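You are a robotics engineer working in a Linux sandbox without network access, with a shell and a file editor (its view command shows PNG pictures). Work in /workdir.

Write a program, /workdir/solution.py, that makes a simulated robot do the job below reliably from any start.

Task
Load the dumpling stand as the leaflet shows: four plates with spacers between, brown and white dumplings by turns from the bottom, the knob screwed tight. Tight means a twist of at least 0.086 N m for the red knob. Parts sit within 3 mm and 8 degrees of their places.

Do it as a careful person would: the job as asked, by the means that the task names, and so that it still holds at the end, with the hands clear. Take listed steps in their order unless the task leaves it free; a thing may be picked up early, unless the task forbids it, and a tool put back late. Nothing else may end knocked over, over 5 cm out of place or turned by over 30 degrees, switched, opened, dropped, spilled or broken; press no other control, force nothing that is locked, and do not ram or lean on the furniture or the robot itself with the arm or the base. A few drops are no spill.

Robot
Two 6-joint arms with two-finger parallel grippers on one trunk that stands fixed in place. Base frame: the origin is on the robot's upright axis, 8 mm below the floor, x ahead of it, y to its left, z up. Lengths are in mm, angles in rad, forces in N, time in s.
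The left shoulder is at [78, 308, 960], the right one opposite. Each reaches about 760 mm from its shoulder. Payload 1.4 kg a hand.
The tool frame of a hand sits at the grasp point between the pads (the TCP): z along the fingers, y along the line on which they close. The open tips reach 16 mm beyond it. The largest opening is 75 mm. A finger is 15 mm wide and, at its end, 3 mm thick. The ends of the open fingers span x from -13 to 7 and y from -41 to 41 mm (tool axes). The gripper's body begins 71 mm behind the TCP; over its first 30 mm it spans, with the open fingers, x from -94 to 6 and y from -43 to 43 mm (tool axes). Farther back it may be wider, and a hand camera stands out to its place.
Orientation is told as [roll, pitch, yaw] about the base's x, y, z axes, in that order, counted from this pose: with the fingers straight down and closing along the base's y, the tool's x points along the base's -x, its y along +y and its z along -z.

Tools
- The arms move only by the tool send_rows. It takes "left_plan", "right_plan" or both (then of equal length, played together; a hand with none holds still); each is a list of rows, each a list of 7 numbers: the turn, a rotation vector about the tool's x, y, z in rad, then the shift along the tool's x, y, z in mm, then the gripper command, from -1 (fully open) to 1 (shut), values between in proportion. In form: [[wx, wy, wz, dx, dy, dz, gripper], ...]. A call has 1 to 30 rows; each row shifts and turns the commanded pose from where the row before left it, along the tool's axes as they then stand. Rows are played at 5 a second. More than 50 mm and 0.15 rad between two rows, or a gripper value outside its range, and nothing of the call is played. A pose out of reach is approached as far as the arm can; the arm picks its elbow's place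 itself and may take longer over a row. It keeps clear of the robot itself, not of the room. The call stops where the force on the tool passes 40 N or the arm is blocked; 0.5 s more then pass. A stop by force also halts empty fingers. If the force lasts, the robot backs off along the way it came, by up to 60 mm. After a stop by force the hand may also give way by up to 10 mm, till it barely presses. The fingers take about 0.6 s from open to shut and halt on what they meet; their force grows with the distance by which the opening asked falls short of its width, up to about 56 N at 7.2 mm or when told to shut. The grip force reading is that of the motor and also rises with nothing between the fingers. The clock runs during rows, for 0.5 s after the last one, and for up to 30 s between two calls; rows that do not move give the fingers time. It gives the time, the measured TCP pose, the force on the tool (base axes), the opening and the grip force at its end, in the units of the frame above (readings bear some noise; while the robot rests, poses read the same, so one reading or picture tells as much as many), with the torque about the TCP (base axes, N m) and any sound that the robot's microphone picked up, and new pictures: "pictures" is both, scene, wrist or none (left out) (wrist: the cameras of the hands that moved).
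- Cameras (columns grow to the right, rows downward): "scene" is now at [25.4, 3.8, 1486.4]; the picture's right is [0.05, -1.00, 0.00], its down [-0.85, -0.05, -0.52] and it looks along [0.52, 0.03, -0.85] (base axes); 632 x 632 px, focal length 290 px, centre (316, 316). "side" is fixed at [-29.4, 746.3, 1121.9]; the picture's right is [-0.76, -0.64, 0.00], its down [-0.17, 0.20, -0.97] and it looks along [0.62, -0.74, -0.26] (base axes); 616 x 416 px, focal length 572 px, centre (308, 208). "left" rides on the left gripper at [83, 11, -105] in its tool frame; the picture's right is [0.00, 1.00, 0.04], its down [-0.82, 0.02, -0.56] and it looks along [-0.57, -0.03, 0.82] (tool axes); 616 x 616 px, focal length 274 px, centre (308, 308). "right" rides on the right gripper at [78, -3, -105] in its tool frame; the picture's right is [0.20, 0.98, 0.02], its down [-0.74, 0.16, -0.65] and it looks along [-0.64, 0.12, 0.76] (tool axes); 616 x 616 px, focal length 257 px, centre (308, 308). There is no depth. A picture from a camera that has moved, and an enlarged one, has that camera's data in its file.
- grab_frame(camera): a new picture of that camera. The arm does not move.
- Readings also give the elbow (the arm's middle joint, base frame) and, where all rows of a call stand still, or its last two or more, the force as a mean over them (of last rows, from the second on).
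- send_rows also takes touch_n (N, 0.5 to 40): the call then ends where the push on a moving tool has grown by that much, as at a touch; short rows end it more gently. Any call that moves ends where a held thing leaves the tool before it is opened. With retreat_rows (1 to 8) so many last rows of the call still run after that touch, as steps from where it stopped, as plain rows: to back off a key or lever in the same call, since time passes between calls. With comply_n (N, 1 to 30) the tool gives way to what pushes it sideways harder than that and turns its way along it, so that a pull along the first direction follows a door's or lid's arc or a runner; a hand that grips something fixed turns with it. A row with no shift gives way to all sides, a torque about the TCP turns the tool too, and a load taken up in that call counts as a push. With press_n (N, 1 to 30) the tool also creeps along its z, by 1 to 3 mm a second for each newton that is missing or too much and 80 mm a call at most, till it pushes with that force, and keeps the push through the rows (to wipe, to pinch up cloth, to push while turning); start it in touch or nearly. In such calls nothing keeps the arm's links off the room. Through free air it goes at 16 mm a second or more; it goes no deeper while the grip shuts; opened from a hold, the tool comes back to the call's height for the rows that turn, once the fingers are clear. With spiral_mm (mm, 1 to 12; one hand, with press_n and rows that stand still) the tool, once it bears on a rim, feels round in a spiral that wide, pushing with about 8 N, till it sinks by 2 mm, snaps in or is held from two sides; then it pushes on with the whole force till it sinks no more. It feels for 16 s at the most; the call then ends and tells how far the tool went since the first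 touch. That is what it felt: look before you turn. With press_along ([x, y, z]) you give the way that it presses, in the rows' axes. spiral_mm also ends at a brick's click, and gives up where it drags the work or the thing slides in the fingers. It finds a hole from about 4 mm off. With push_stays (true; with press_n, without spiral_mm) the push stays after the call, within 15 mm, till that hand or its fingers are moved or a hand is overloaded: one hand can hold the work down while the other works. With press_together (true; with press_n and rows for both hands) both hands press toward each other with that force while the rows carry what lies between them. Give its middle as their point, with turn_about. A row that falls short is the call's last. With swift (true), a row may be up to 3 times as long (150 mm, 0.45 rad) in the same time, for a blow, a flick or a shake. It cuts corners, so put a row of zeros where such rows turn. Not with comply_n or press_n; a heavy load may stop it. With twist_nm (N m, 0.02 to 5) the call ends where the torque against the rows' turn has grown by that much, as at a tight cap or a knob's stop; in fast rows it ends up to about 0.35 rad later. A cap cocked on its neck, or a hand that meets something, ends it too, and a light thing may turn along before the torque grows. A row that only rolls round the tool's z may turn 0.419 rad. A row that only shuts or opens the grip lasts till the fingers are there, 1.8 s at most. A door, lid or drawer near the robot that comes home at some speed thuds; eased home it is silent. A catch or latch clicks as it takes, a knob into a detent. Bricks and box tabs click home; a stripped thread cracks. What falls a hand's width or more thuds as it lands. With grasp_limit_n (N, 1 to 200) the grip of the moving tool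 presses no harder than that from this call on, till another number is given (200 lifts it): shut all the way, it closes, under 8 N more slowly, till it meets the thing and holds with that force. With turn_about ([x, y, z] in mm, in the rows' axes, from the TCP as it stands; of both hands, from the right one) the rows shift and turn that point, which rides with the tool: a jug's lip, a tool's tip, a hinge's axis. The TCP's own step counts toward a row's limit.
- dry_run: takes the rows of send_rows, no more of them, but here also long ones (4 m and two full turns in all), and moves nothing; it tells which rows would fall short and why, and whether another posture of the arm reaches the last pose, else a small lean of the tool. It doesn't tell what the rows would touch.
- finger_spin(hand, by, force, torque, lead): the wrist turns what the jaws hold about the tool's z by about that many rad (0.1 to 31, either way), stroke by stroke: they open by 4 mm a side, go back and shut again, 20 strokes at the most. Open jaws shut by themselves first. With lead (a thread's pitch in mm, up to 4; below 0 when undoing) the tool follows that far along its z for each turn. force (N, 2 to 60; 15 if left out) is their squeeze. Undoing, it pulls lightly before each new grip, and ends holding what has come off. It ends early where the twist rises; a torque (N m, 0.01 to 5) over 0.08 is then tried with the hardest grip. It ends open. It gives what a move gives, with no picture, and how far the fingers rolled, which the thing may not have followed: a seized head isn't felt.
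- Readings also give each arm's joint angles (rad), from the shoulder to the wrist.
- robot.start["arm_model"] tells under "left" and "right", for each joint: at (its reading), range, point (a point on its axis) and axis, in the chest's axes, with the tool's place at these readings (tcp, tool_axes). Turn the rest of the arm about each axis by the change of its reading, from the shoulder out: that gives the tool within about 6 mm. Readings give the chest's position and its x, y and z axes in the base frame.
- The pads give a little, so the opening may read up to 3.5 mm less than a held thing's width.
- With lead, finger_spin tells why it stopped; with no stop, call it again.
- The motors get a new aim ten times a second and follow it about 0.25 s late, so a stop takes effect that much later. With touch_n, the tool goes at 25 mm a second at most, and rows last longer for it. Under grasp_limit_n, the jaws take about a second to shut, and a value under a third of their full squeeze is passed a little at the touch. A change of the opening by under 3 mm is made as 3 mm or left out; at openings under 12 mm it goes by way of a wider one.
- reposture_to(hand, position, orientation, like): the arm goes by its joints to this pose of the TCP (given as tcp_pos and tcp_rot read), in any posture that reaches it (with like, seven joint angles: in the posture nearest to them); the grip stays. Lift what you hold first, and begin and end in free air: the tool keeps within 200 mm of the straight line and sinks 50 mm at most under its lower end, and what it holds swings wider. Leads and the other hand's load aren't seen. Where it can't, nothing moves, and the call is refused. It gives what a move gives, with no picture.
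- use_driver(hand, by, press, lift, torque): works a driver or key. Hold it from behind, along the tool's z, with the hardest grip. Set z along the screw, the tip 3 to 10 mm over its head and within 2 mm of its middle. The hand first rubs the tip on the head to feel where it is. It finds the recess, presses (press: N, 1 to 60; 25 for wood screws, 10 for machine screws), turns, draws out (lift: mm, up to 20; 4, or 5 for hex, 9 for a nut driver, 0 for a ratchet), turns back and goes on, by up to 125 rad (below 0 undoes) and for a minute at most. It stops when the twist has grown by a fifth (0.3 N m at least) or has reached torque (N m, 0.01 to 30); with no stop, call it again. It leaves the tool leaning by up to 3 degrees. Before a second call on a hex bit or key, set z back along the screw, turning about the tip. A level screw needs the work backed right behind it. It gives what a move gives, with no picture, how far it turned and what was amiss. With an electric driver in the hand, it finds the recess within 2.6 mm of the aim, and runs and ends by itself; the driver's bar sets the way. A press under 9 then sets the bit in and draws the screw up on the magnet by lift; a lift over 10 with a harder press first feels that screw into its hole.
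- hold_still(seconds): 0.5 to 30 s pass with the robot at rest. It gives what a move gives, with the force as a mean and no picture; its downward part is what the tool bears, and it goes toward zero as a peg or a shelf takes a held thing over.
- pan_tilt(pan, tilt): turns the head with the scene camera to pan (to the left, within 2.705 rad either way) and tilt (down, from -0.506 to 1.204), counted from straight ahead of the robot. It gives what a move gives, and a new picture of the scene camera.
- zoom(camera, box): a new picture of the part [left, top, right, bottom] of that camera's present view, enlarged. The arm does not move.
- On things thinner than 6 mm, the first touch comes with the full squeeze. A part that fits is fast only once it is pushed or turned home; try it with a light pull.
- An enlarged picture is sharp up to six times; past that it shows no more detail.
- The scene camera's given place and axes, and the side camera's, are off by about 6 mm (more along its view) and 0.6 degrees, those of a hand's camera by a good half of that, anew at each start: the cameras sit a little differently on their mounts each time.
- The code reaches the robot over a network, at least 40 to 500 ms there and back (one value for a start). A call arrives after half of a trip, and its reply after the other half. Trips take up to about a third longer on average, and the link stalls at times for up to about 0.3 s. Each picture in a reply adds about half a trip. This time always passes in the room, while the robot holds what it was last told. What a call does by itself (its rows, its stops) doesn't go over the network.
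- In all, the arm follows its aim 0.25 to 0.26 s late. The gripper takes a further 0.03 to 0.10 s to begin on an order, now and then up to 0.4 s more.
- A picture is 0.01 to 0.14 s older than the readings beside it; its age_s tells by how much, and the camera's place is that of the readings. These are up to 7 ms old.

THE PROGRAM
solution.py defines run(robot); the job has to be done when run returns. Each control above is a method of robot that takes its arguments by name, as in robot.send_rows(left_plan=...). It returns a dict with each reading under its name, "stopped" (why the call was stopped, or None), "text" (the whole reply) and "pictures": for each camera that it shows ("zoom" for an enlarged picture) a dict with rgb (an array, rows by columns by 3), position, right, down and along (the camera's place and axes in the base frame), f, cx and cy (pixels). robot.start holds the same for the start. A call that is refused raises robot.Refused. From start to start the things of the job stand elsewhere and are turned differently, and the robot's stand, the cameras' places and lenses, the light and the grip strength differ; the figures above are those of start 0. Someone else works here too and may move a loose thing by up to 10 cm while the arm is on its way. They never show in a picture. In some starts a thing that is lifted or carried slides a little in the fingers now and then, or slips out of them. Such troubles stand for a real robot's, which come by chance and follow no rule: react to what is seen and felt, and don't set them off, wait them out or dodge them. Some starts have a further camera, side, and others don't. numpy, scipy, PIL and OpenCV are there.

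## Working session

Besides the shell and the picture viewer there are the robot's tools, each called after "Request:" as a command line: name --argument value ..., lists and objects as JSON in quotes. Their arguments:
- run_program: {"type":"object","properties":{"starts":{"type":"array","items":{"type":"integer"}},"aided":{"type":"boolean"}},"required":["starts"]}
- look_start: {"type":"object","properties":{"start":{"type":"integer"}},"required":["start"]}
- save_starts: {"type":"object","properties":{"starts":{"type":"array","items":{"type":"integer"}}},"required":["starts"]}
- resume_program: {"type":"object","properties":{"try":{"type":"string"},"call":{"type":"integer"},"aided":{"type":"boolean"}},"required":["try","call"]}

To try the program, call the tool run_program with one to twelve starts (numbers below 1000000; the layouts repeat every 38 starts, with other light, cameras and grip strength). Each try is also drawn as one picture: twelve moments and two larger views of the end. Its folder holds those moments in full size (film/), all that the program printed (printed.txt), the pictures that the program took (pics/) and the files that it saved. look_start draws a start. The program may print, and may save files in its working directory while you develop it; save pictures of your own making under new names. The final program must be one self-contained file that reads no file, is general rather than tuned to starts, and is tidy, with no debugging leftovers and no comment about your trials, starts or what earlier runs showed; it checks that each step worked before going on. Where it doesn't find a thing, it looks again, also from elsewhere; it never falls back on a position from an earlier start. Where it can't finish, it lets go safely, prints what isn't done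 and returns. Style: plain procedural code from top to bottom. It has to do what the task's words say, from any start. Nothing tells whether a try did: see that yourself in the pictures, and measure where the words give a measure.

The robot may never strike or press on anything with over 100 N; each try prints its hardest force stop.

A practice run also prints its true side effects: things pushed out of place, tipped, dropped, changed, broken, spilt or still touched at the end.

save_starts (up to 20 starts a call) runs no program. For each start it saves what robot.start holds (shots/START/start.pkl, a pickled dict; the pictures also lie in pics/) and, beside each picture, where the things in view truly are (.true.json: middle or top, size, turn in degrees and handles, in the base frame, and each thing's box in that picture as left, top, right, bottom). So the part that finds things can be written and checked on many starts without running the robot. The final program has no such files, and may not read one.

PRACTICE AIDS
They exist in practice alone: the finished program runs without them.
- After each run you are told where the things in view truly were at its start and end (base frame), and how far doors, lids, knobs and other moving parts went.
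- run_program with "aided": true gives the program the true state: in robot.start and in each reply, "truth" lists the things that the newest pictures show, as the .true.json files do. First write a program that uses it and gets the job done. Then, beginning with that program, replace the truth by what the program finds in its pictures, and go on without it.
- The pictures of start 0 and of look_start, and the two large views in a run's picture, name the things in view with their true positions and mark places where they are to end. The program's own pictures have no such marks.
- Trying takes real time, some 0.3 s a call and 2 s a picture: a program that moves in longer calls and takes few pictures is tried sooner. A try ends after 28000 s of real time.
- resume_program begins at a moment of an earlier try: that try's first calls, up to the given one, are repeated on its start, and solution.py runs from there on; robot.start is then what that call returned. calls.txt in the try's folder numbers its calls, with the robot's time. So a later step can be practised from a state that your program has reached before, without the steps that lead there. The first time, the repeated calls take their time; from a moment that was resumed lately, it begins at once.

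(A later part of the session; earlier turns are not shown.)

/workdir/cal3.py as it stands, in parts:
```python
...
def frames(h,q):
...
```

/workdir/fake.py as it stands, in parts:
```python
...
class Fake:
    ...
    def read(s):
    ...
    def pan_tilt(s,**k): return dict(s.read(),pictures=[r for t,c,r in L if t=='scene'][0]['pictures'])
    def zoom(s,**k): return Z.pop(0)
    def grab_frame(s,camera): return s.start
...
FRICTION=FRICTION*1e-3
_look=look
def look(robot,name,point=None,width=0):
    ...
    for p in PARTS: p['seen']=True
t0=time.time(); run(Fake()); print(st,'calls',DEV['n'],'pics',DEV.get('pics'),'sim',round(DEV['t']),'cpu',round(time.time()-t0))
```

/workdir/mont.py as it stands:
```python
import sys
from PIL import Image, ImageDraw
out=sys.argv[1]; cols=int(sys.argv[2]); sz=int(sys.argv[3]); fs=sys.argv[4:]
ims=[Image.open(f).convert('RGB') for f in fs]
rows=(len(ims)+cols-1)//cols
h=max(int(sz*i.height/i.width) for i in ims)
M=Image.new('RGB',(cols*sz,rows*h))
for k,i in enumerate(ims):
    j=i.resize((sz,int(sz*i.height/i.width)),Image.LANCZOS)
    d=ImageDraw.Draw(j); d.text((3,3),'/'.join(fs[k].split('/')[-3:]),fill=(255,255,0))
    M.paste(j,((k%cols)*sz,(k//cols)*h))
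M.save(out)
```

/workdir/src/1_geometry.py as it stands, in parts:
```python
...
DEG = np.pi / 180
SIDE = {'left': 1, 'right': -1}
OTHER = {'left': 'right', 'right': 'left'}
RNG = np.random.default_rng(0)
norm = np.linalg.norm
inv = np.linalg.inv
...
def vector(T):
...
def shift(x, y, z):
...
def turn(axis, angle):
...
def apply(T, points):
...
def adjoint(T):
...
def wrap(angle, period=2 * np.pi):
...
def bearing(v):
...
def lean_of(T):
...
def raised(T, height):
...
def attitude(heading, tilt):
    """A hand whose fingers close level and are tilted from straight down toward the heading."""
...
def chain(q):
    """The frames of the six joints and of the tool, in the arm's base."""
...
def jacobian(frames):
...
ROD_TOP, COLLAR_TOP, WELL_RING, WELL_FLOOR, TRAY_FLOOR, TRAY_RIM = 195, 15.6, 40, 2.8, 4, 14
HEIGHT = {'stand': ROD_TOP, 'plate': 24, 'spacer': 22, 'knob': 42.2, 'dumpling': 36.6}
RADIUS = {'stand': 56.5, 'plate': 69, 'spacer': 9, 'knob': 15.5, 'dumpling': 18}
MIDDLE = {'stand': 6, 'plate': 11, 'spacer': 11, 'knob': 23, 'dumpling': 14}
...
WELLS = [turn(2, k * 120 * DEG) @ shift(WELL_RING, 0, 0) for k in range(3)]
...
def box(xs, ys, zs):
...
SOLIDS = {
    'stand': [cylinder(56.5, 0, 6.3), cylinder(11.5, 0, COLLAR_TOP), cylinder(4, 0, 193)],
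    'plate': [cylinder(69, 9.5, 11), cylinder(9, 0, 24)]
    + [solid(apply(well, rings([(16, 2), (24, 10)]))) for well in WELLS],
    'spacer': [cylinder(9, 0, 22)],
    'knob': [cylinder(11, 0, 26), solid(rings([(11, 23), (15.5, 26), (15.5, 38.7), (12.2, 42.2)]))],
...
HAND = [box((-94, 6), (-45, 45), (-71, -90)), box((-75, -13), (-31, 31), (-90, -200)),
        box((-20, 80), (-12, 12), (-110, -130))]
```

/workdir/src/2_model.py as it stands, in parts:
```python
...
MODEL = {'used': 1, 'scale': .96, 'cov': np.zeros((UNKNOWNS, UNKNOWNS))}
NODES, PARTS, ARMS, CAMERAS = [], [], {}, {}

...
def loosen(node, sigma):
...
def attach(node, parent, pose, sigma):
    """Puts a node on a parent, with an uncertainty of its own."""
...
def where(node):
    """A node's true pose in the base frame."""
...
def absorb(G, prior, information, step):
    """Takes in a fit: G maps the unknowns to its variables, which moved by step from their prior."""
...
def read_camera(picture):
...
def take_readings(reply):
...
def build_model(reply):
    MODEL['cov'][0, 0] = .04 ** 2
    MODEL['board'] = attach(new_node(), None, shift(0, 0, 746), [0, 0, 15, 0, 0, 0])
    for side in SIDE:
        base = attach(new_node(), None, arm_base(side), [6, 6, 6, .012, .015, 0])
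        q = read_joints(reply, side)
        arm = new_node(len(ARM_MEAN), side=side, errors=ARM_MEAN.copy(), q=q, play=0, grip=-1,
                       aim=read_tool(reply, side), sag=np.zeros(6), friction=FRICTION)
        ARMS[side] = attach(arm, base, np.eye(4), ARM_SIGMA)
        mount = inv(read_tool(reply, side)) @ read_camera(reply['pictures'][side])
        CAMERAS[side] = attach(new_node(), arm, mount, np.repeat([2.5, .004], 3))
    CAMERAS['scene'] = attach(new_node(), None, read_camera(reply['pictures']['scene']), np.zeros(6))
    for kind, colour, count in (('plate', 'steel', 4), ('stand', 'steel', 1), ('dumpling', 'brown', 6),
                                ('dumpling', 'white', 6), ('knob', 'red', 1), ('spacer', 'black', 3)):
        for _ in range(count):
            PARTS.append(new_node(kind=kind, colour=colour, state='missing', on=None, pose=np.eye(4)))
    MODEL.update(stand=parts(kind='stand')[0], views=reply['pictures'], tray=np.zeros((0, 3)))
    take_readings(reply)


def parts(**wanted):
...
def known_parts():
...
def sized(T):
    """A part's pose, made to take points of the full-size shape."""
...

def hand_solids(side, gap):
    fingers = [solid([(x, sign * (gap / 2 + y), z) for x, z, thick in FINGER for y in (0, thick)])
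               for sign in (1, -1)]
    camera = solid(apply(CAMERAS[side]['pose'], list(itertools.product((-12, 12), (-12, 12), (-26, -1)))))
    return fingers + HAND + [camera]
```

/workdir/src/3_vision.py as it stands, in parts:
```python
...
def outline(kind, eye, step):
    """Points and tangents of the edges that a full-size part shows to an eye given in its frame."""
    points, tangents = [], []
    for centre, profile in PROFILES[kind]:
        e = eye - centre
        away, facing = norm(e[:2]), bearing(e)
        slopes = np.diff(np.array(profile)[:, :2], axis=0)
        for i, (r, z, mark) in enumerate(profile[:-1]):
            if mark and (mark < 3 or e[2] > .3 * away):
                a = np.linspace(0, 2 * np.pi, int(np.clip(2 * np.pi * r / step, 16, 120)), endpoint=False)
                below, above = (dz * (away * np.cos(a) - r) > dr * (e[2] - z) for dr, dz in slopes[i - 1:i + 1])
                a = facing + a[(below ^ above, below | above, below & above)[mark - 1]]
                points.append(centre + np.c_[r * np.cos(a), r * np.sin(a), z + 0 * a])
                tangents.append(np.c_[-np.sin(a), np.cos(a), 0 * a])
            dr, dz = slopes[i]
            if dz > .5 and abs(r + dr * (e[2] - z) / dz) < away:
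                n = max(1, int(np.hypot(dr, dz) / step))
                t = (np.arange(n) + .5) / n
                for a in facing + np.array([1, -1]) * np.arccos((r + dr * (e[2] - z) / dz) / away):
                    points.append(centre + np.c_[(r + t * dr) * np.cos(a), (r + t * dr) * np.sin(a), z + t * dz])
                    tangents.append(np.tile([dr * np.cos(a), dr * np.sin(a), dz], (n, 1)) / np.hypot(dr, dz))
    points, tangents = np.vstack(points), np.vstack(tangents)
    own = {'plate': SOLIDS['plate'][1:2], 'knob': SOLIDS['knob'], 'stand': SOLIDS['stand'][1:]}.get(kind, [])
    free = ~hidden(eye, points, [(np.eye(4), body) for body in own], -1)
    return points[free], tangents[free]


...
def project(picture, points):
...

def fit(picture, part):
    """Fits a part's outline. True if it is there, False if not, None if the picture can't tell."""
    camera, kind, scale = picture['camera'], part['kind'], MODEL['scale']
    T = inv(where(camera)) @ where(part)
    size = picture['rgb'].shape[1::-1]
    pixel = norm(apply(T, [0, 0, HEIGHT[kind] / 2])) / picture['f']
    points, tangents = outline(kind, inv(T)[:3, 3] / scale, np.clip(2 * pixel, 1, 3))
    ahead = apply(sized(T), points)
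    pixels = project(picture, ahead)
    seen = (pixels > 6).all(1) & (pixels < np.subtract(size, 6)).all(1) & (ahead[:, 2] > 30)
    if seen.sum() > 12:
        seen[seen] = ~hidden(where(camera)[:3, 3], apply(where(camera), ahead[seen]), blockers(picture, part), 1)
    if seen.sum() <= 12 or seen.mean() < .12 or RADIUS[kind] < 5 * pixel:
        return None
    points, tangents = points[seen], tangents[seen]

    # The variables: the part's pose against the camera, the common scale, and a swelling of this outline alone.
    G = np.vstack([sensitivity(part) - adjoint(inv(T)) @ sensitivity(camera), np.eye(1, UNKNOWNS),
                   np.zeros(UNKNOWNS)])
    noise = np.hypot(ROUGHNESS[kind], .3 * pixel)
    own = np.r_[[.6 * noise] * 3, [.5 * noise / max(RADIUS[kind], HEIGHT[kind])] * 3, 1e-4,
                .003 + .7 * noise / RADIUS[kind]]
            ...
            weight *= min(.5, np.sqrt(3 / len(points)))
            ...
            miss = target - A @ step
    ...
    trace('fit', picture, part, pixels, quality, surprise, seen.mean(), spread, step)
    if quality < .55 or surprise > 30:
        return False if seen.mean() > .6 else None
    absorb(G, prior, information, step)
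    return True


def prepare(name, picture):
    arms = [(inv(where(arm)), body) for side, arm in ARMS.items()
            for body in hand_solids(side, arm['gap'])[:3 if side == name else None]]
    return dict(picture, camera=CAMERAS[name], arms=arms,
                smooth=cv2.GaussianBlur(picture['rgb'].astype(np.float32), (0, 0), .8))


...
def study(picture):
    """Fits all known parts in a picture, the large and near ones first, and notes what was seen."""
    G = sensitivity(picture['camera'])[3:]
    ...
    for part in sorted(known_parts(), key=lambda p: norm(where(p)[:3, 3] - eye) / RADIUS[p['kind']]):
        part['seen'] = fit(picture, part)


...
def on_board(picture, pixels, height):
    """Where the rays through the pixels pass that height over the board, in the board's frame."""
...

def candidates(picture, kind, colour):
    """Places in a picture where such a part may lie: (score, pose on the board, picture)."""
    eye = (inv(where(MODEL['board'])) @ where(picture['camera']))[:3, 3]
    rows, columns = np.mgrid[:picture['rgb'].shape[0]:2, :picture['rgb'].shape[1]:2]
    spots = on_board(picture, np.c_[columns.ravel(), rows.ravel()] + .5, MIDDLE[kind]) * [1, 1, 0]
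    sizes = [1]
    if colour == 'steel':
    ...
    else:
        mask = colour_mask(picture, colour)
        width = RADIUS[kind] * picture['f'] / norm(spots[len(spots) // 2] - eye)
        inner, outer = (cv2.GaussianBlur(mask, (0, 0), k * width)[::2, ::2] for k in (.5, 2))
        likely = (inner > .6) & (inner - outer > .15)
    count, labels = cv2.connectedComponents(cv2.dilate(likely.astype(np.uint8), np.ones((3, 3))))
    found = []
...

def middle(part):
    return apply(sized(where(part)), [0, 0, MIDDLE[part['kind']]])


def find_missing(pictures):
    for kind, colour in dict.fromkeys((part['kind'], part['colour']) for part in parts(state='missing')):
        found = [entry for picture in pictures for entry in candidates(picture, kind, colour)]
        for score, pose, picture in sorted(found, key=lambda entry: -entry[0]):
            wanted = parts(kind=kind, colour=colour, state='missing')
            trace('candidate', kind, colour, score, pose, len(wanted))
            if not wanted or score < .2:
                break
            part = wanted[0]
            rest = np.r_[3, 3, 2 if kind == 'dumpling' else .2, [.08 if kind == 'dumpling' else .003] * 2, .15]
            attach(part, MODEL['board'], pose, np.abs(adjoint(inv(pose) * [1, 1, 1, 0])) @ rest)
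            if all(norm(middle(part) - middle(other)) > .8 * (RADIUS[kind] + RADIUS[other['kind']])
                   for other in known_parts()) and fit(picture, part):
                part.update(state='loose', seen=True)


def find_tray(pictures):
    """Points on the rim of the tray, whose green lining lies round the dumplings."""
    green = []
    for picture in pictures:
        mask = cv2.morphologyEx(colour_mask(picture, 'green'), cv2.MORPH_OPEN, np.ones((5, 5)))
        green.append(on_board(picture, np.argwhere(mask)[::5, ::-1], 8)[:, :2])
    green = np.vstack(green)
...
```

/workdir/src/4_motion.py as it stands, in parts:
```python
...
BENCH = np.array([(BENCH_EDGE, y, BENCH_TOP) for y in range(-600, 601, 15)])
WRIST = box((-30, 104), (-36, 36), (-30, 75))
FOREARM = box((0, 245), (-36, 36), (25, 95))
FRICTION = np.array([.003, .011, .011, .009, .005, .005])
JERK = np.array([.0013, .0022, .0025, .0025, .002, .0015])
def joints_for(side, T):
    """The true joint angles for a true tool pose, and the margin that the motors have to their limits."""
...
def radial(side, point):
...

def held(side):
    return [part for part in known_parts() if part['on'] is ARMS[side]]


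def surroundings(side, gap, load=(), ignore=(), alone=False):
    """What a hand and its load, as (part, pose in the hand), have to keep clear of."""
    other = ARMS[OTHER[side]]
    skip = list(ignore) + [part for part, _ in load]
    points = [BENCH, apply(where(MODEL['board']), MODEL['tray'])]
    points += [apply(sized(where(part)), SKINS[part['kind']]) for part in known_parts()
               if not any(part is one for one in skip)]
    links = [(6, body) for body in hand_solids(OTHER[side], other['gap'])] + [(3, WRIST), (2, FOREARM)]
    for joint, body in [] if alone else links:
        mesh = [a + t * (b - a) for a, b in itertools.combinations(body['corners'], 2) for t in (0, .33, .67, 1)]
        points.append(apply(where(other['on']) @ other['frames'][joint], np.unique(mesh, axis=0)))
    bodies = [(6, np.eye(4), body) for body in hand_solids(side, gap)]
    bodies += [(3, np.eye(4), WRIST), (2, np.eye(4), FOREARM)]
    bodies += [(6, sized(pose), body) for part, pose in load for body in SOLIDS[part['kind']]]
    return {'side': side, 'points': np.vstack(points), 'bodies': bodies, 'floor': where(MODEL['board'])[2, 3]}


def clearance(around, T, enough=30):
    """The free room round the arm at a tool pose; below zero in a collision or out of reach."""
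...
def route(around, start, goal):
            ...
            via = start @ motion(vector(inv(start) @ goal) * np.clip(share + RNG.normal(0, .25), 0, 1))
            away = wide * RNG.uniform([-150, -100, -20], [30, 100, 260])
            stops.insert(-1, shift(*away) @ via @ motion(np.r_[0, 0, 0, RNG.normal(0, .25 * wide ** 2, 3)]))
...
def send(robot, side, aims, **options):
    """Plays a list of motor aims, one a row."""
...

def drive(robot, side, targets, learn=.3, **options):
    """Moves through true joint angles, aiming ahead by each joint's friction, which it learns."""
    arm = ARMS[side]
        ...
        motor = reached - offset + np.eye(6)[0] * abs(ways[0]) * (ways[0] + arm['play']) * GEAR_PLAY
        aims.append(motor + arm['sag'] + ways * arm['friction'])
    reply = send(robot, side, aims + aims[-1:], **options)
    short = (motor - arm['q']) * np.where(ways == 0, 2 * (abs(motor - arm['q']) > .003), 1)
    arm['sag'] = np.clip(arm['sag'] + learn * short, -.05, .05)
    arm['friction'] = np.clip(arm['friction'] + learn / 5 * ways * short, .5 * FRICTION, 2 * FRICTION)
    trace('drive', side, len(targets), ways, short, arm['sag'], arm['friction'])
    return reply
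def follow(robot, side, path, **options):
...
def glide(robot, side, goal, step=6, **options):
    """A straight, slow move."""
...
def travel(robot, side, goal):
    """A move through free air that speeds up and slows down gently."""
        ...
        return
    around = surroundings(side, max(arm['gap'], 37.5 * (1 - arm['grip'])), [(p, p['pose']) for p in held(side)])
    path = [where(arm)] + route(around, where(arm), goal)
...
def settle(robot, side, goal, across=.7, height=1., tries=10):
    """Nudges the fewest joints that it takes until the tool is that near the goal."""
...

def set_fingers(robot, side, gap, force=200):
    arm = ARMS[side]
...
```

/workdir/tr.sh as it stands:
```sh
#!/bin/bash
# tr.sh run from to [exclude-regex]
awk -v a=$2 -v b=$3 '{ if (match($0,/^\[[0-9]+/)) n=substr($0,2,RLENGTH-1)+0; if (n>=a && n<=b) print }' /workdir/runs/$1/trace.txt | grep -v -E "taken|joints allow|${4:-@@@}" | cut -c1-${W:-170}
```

View /workdir/pics/m.png

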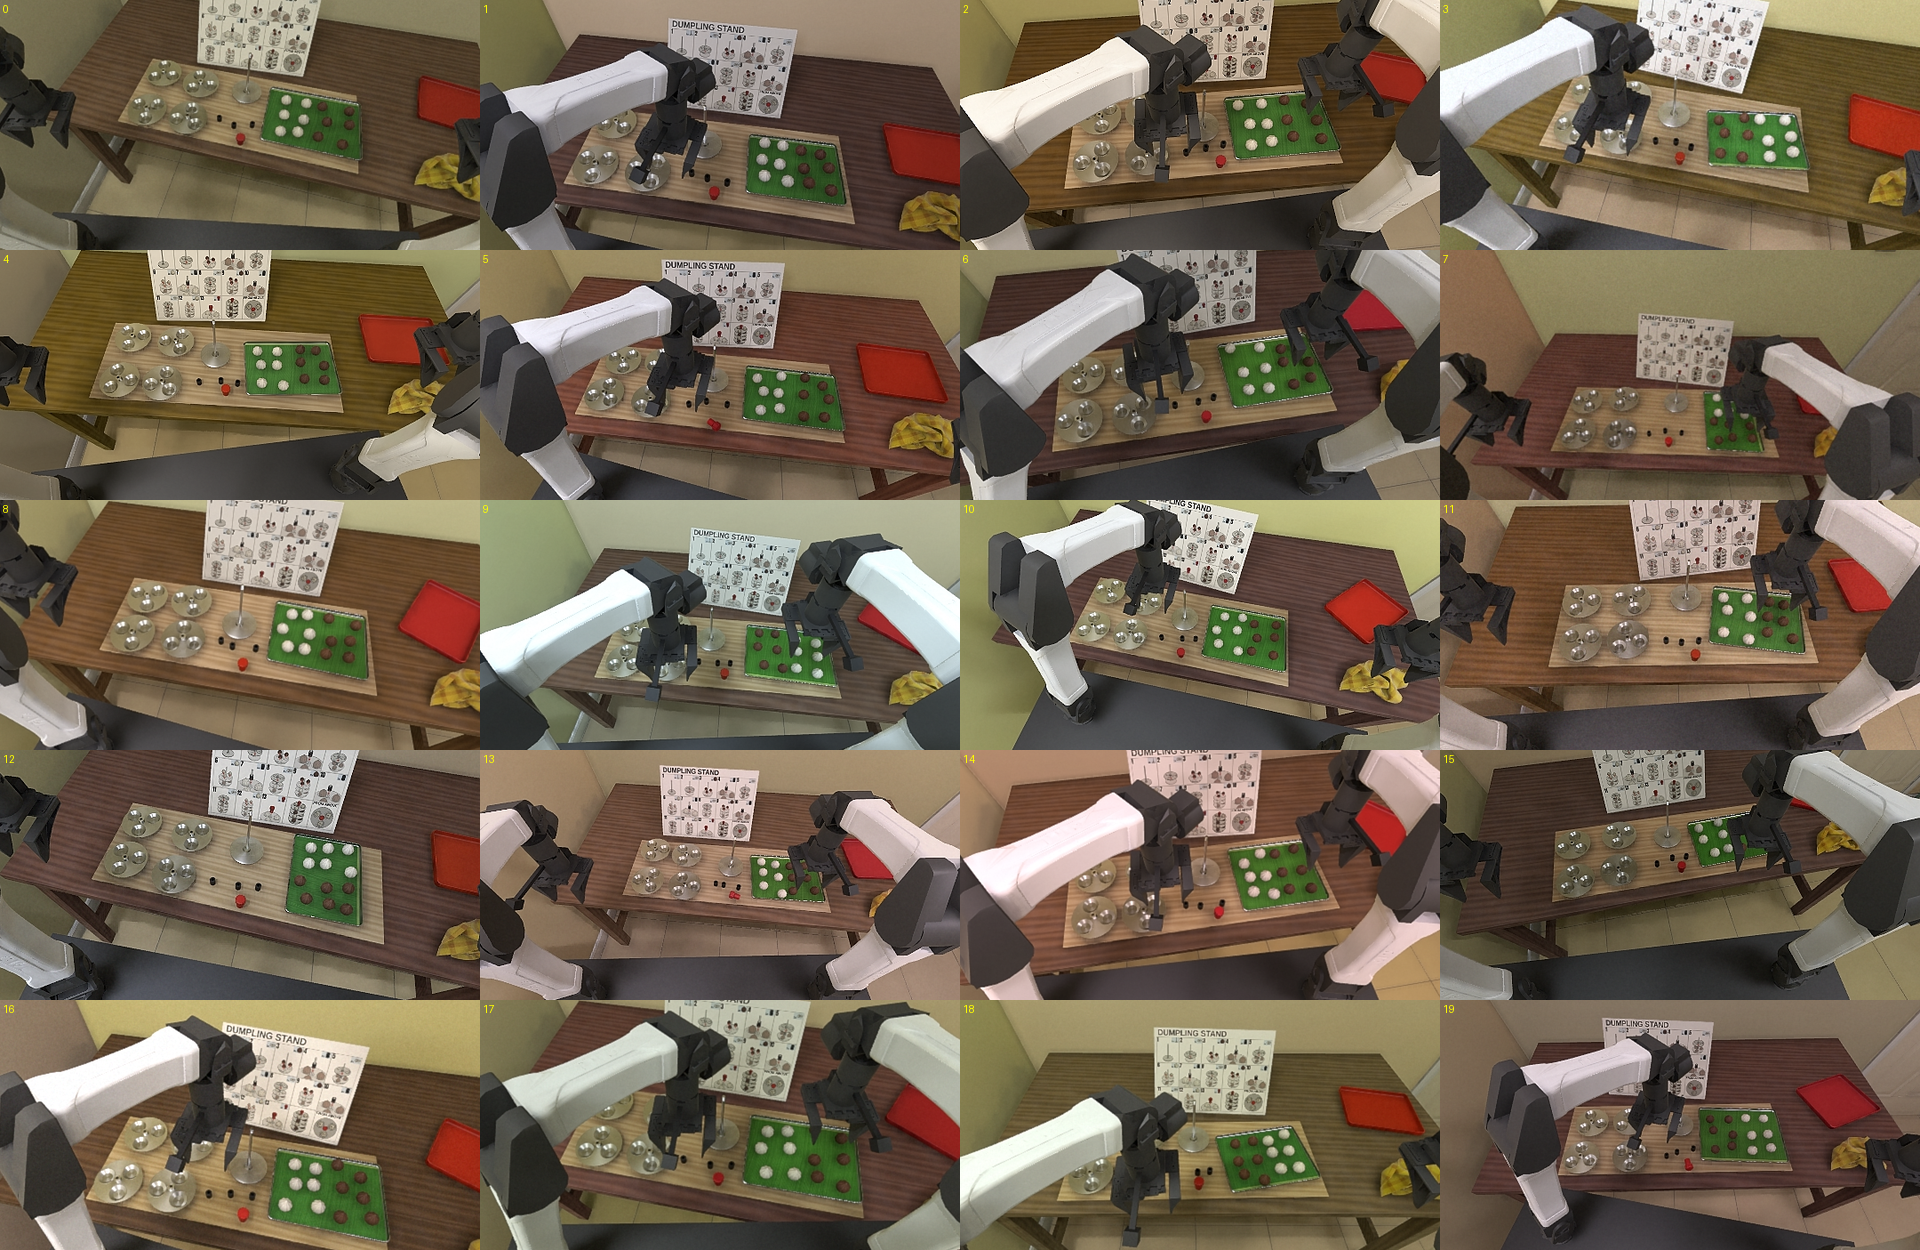

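```bash
cd /workdir && ./tr.sh 009_start11 60 90 "drive|TRUTH"; R=runs/009_start11; python3 mont.py pics/m.png 3 560 $R/o0044.jpg $R/o0045.jpg $R/o0082.jpg $R/o0083.jpg $R/o0088.jpg $R/o0089.jpg
```

```text
[60 125s] peek
[62 128s] peek
[65 132s] look right look_from_both<thread s=0.946 3 pl0:0.04/0
[66 132s] look left look_from_both<thread s=0.946 12 
[66 132s] NOTE placed [ 0.43  0.16 14.92 -0.    0.    0.33] 14.76
[67 137s] PLAN 30.01 br9 [ 355. -412.  761.] right [-41.  44.   6.]
[69 144s] look right pick<load_tier s=0.946 8 
[71 148s]  settle pick<load_tier right 1 [1.26 0.63 1.29]
[73 149s] look right pick<load_tier s=0.946 7 
[75 152s]  settle pick<load_tier right 2 [0.2  0.29 0.7 ]
[76 153s] NOTE gap 31.40 34.05
[78 156s] look right pick<load_tier s=0.946 8 br9*:0.64/1(0.2 -0.3 0.1|0.5 0.0)
[80 162s] look left look_from_both<set_in s=0.946 4 br9*:0.82/5(-1.1 -2.0 1.6|0.6 -0.2)
[81 162s] look right look_from_both<set_in s=0.946 6 pl0:0.20/0 pl2:0.49/1 br9*:0.54/2(0.1 -0.0 -0.5|0.1 -0.0)
[83 166s] look left look_from_both<set_in s=0.946 4 br9*:1.00/0(-0.1 -0.4 0.2|0.1 -0.0)
[84 166s] look right look_from_both<set_in s=0.946 6 pl0:0.31/1 br9*:0.73/2(0.0 -0.1 -0.5|0.2 0.0)
[85 168s]  settle set_in<load_tier right 1 [-0.22  0.16 -0.25]
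[88 172s] look left look_from_both<set_in s=0.946 4 
[89 172s] look right look_from_both<set_in s=0.946 6 pl0:0.17/0 pl2:0.55/0
[89 172s] NOTE placed [ 1.04 -1.06  3.54] 0.91Traceback (most recent call last):
  File "/workdir/mont.py", line 4, in <module>
    ims=[Image.open(f).convert('RGB') for f in fs]
         ~~~~~~~~~~^^^
    fp = builtins.open(filename, "rb")
FileNotFoundError: [Errno 2] No such file or directory: 'runs/009_start11/o0082.jpg'
```

View /workdir/pics/m.png

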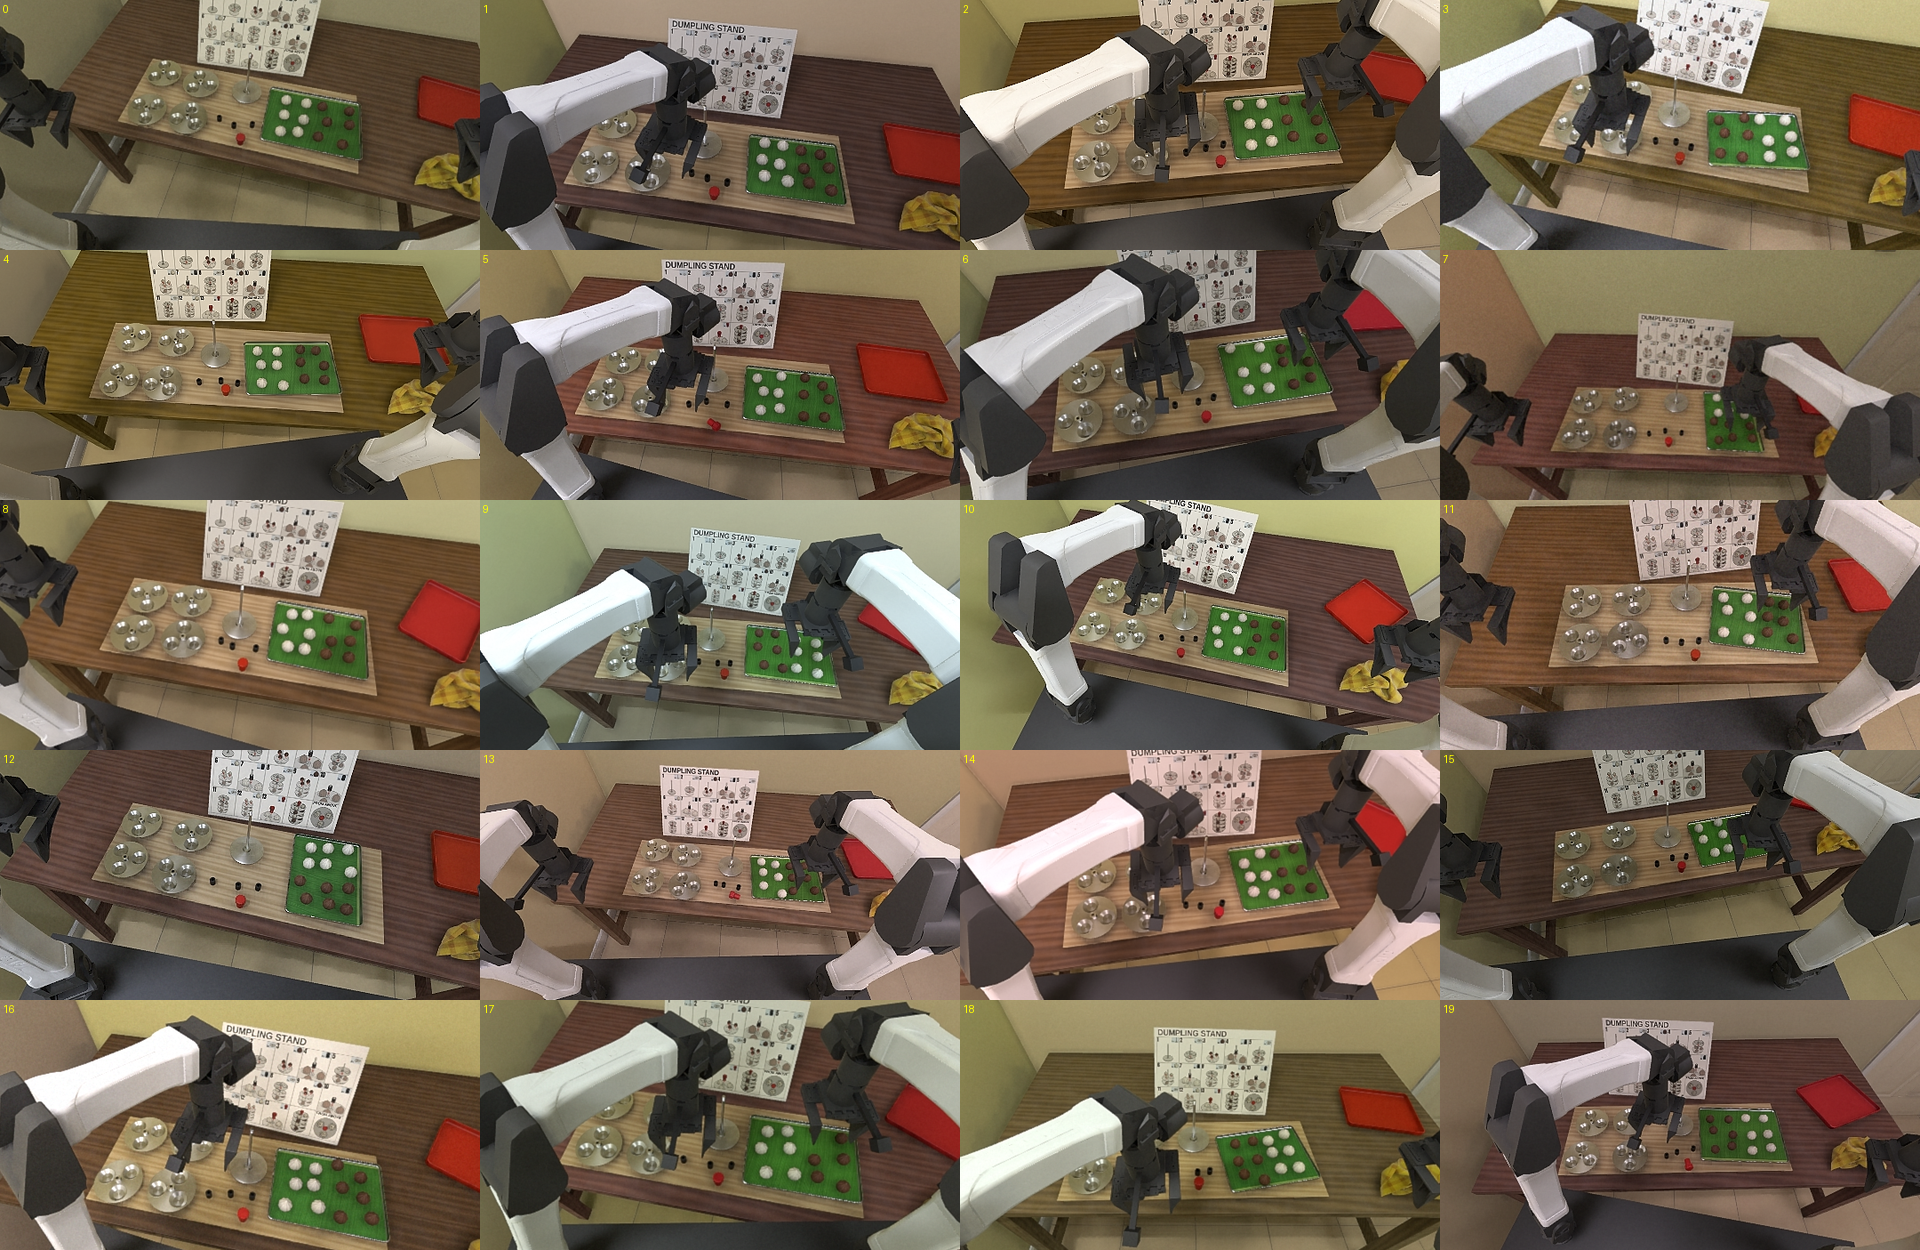

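```bash
cd /workdir && rm pics/m.png; R=runs/009_start11; python3 mont.py pics/m.png 3 500 $R/o0044.jpg $R/o0045.jpg $R/o0083.jpg $R/o0084.jpg $R/o0088.jpg $R/o0089.jpg
```

```text
(no output)
```

View /workdir/pics/m.png

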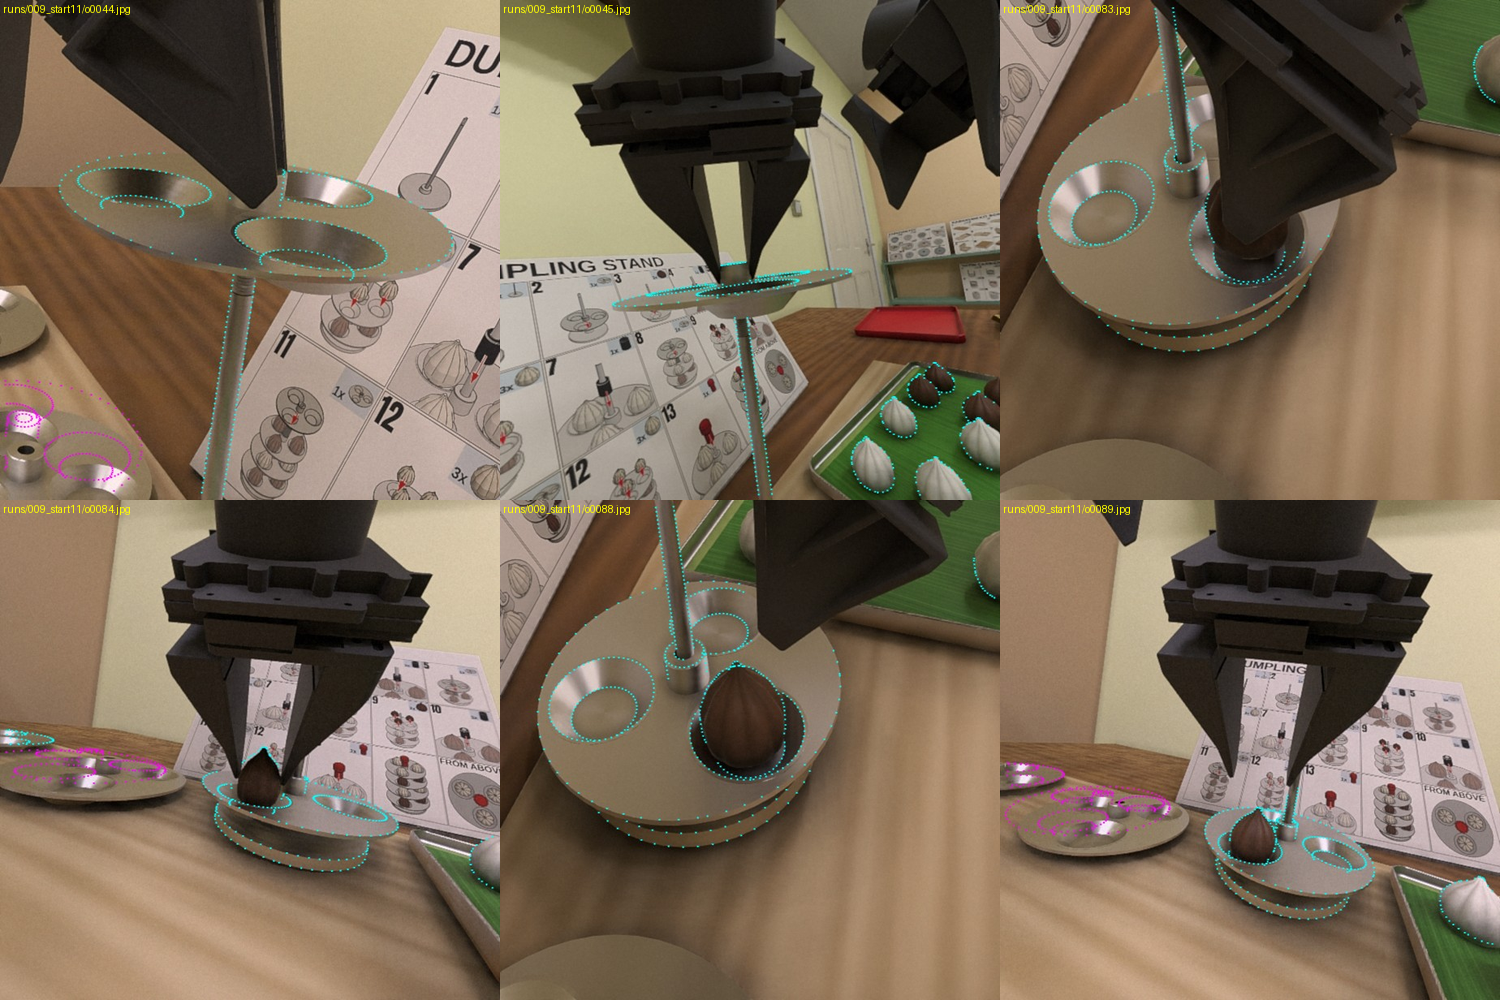

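```bash
cd /workdir && cp -r src src_v1 && python3 - <<'E'
import re
def sub(f,a,b,n=1):
    s=open(f).read(); assert s.count(a)>=1,(f,a); open(f,'w').write(s.replace(a,b) if n==0 else s.replace(a,b,n))
G='src/1_geometry.py'; M='src/2_model.py'; V='src/3_vision.py'; O='src/4_motion.py'
sub(G,"        box((-20, 80), (-12, 12), (-110, -130))]\n","""        box((-20, 80), (-12, 12), (-110, -130))]
WRIST = box((-30, 104), (-36, 36), (-30, 75))
FOREARM = box((0, 245), (-36, 36), (25, 95))
""")
sub(O,"""WRIST = box((-30, 104), (-36, 36), (-30, 75))
FOREARM = box((0, 245), (-36, 36), (25, 95))
""","STIFFNESS = np.array([80e3, 80e3, 80e3, 13e3, 10e3, 10e3])\n")
sub(M,"state='missing', on=None, pose=np.eye(4)))","state='missing', on=None, pose=np.eye(4), doubts=0))")
sub(M,"tray=np.zeros((0, 3)))","tray=np.zeros((0, 3)), troubles=0)")
sub(M,"NODES, PARTS, ARMS, CAMERAS = [], [], {}, {}","NODES, PARTS, LOADED, ARMS, CAMERAS = [], [], [], {}, {}")
sub(M,"""def hand_solids(side, gap):
""",'''def middle(part):
    return apply(sized(where(part)), [0, 0, MIDDLE[part['kind']]])


def on_rod(height):
    return apply(sized(where(MODEL['stand'])), [0, 0, height])


def tiers():
    return [part for part in LOADED if part['kind'] == 'plate']


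def held(side):
    return parts(state='held', side=side)


def arm_solids(side, gap):
    """The bodies of an arm, each with the number of the frame that carries it."""
''')
sub(M,"    return fingers + HAND + [camera]","    return [(6, body) for body in fingers + HAND + [camera]] + [(3, WRIST), (2, FOREARM)]")
sub(O,'''def held(side):
    return [part for part in known_parts() if part['on'] is ARMS[side]]


''','')
sub(V,'''def middle(part):
    return apply(sized(where(part)), [0, 0, MIDDLE[part['kind']]])


''','')
# grooves are only seen through the opening above them
sub(V,"""                a = facing + a[(below ^ above, below | above, below & above)[mark - 1]]
""","""                shows = (below ^ above, below | above, below & above)[mark - 1]
                if mark == 3 and slopes[i - 1, 1] < 0:
                    t = slopes[i - 1, 1] / (z - e[2])
                    shows &= abs((1 - t) * r * np.exp(1j * a) + t * away) < profile[i - 1][0] - 1
                a = facing + a[shows]
""")
sub(V,'''def fit(picture, part):
    """Fits a part's outline. True if it is there, False if not, None if the picture can't tell."""
''','''def match(picture, part):
    """Fits a part's outline. Gives the share of it that lies on edges, the share in view, and the fit."""
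''')
sub(V,"""    points, tangents = outline(kind, inv(T)[:3, 3] / scale, np.clip(2 * pixel, 1, 3))
""","""    squash = np.eye(3)
    if kind == 'dumpling' and part['state'] == 'held':
        squash -= (1 - part['on']['gap'] / 2 / RADIUS[kind] / scale) * np.outer(*[part['pose'][1, :3]] * 2)
    eye = inv(squash) @ inv(T)[:3, 3] / scale
    points, tangents = np.array(outline(kind, eye, np.clip(2 * pixel, 1, 3))) @ squash
""")
sub(V,"""RADIUS[kind] < 5 * pixel:
        return None""","""RADIUS[kind] < 5 * pixel:
        return 0, 0, None""")
sub(V,"""    if quality < .55 or surprise > 30:
        return False if seen.mean() > .6 else None
    absorb(G, prior, information, step)
    return True
""",'''    return quality * (surprise < 30), seen.mean(), (G, prior, information, step)


def fit(picture, part):
    """Refines the model by a part's outline, and notes whether the picture bears the part out."""
    quality, share, result = match(picture, part)
    if quality >= .55:
        absorb(*result)
        part.update(seen=True, doubts=0)
    elif quality < .42 and share > .6:
        part['doubts'] += 1
    return quality >= .55


def seek(picture, node, moves, group):
    """Makes that one of the moves of a node with which a group of parts fits the picture best."""
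    start, scores = node['pose'], []
    for move in moves:
        node['pose'] = start @ move
        matches = np.array([match(picture, part)[:2] for part in group])
        weights = matches[:, 1] * [RADIUS[part['kind']] for part in group]
        scores.append(matches[:, 0] @ weights / (weights.sum() + 5))
    node['pose'] = start @ moves[np.argmax(scores)]
    trace('seek', node, scores)
''')
sub(V,"""    arms = [(inv(where(arm)), body) for side, arm in ARMS.items()
            for body in hand_solids(side, arm['gap'])[:3 if side == name else None]]
""","""    arms = [(inv(where(arm['on']) @ arm['frames'][joint]), body) for side, arm in ARMS.items()
            for joint, body in arm_solids(side, arm['gap'])[:3 if side == name else None]]
""")
sub(V,"the large and near ones first, and notes what was seen.","the large and near ones first.")
sub(V,"""        part['seen'] = fit(picture, part)
""","""        fit(picture, part)
    trace('look', picture)
""")
sub(V,"def candidates(picture, kind, colour):","def candidates(picture, kind, colour, floor):")
sub(V,"""may lie: (score, pose on the board, picture).""","""may lie on a floor: (score, pose on the board, picture).""")
sub(V,"""    spots = on_board(picture, np.c_[columns.ravel(), rows.ravel()] + .5, MIDDLE[kind]) * [1, 1, 0]
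""","""    spots = on_board(picture, np.c_[columns.ravel(), rows.ravel()] + .5, floor + MIDDLE[kind]) - [0, 0, MIDDLE[kind]]
""")
sub(V,"""    count, labels = cv2""","""    centre, extent = (on_rod(0)[:2], 70) if floor else ((500, 0), (330, 750))
    likely &= (abs(spots[:, :2] - centre) < extent).all(1).reshape(rows.shape)
    count, labels = cv2""")
sub(V,"norm(spots[len(spots) // 2] - eye)","np.median(norm(spots - eye, axis=1))")
s=open(V).read(); a=s.index('def find_missing'); b=s.index('def find_tray')
s=s[:a]+'''def find_missing(pictures):
    """Looks for the missing parts on the board, and for small ones also on the top plate."""
    for kind, colour in dict.fromkeys((part['kind'], part['colour']) for part in parts(state='missing')):
        floors = [0] + [plate['pose'][2, 3] + 4 for plate in tiers()[-1:] if kind != 'plate']
        found = [entry for picture in pictures for floor in floors
                 for entry in candidates(picture, kind, colour, floor)]
        for score, pose, picture in sorted(found, key=lambda entry: -entry[0]):
            wanted = parts(kind=kind, colour=colour, state='missing')
            if not wanted or score < .2:
                break
            part = wanted[0]
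            rest = [3, 3, 3, .08, .08, .15] if kind == 'dumpling' or 'home' in part else [3, 3, .2, .003, .003, .15]
            attach(part, MODEL['board'], pose, np.abs(adjoint(inv(pose) * [1, 1, 1, 0])) @ rest)
            apart = all(norm(middle(part) - middle(other)) > 1.4 * min(RADIUS[kind], RADIUS[other['kind']], 20)
                        for other in known_parts())
            if apart and fit(picture, part):
                part['state'] = 'loose'
                part.setdefault('home', np.r_[middle(part)[:2], TRAY_FLOOR * (kind == 'dumpling')])
            trace('candidate', part, score, apart)


'''+s[b:]
open(V,'w').write(s)

sub(O,"load=(), ignore=(), alone=False):","load=(), ignore=()):")
sub(O,"""    links = [(6, body) for body in hand_solids(OTHER[side], other['gap'])] + [(3, WRIST), (2, FOREARM)]
    for joint, body in [] if alone else links:
""","""    for joint, body in arm_solids(OTHER[side], other['gap']):
""")
sub(O,"""    bodies = [(6, np.eye(4), body) for body in hand_solids(side, gap)]
    bodies += [(3, np.eye(4), WRIST), (2, np.eye(4), FOREARM)]
    bodies += [(6, sized(pose), body) for part, pose in load for body in SOLIDS[part['kind']]]
""","""    bodies = [(joint, np.eye(4), body) for joint, body in arm_solids(side, gap)]
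    bodies += [(6, sized(part['pose']), body) for part in load for body in SOLIDS[part['kind']]]
""")
sub(O,'''"""What a hand and its load, as (part, pose in the hand), have to keep clear of."""''','''"""What an arm and its load have to keep clear of."""''')
sub(O,"""    skip = list(ignore) + [part for part, _ in load]
""","""    skip = list(ignore) + held(side) + LOADED * (MODEL['stand']['state'] == 'held')
""")
sub(O,"[30, 100, 260]","[10, 100, 260]")
sub(O,"def drive(robot, side, targets, learn=.3, **options):","def drive(robot, side, targets, learn=.3, push=0, **options):")
sub(O,'''"""Moves through true joint angles, aiming ahead by each joint's friction, which it learns."""''','''"""Moves through true joint angles, aiming ahead by the joints' friction and by a push downward."""''')
sub(O,"""        aims.append(motor + arm['sag'] + ways * arm['friction'])
""","""        frames = chain(reached)
        torques = -push * frames[6][2, :3] @ jacobian(frames)[:3]
        aims.append(motor + arm['sag'] + ways * arm['friction'] + torques / STIFFNESS)
""")
sub(O,"""    arm['sag'] = np.clip(arm['sag'] + learn * short, -.05, .05)
    arm['friction'] = np.clip(arm['friction'] + learn / 5 * ways * short, .5 * FRICTION, 2 * FRICTION)
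""","""    lesson = learn * np.clip(short, -.01, .01)
    arm['sag'] = np.clip(arm['sag'] + lesson, -.04, .04)
    arm['friction'] = np.clip(arm['friction'] + ways * lesson / 5, .5 * FRICTION, 2 * FRICTION)
""")
sub(O,"[(p, p['pose']) for p in held(side)])","held(side))")
s=open(O).read(); a=s.index('def set_fingers')
s=s[:a]+'''def dip(robot, side, depth):
    """Lowers the tool by the shoulder alone, which keeps it from straying sideways."""
    arm = ARMS[side]
    step = np.eye(6)[1] * depth / (norm(arm['pose'][:2, 3]) - 20)
    drive(robot, side, [arm['q'] + arm['basis'] @ arm['errors'] + step * k / 5 for k in range(1, 6)], 0)


def set_fingers(robot, side, gap, force=200):
    arm = ARMS[side]
    arm['grip'] = 1 - min(gap, 75) / 37.5
    send(robot, side, [arm['q'] + arm['sag']] * (11 if force < 8 else 4), grasp_limit_n=force)
    return arm['gap']


def snap(robot, name, point=None, width=0):
    """Takes a picture, enlarged to that width round a point if one is given."""
    if point is None:
        return prepare(name, robot.grab_frame(camera=name)['pictures'][name])
    whole = MODEL['views'][name]
    ray = apply(inv(where(CAMERAS[name])), point)
    size = min(whole['rgb'].shape[:2])
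    half = np.clip(whole['f'] * width / 2 / max(ray[2], 1), size / 12, size / 2)
    u, v = np.clip(project(whole, ray), half, size - half)
    reply = robot.zoom(camera=name, box=[int(u - half), int(v - half), int(u + half), int(v + half)])
    return prepare(name, reply['pictures']['zoom'])


def look(robot, names, point=None, width=0):
    """Fits the model to a new picture from each of these cameras, and marks the parts that they show."""
    for part in PARTS:
        part['seen'] = False
    for name in names:
        study(snap(robot, name, point, width))
'''
open(O,'w').write(s)
E
cat > src/5_task.py <<'E'


# ---------------------------------------------------------------- getting to know the scene

def park(robot, side):
    travel(robot, side, shift(230, 470 * SIDE[side], 1030) @ attitude(40 * DEG * SIDE[side], 15 * DEG))


def view(robot, side, point, distance, swing, tilt):
    """Brings an empty hand's camera to about that view of a point, swung away from the other arm."""
    around = surroundings(side, 75)
    options = []
    for far, aside, lean in itertools.product((0, 40, 80, 120, -40), (0, -12, 12, -24), (0, -10, 10, 20)):
        T = (shift(*point) @ attitude(radial(side, point) - SIDE[side] * (swing + aside) * DEG, (tilt + lean) * DEG)
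             @ shift(.34 * (distance + far) - 83, 0, 105 - .94 * (distance + far)))
        options.append((3 * clearance(around, T, 45) - abs(far) / 4 - abs(aside) - abs(lean), T))
    ARMS[side]['grip'] = -1
    travel(robot, side, max(options, key=lambda option: option[0])[1])


def watch(robot, side):
    view(robot, side, on_rod(120), 350, 30, 42)


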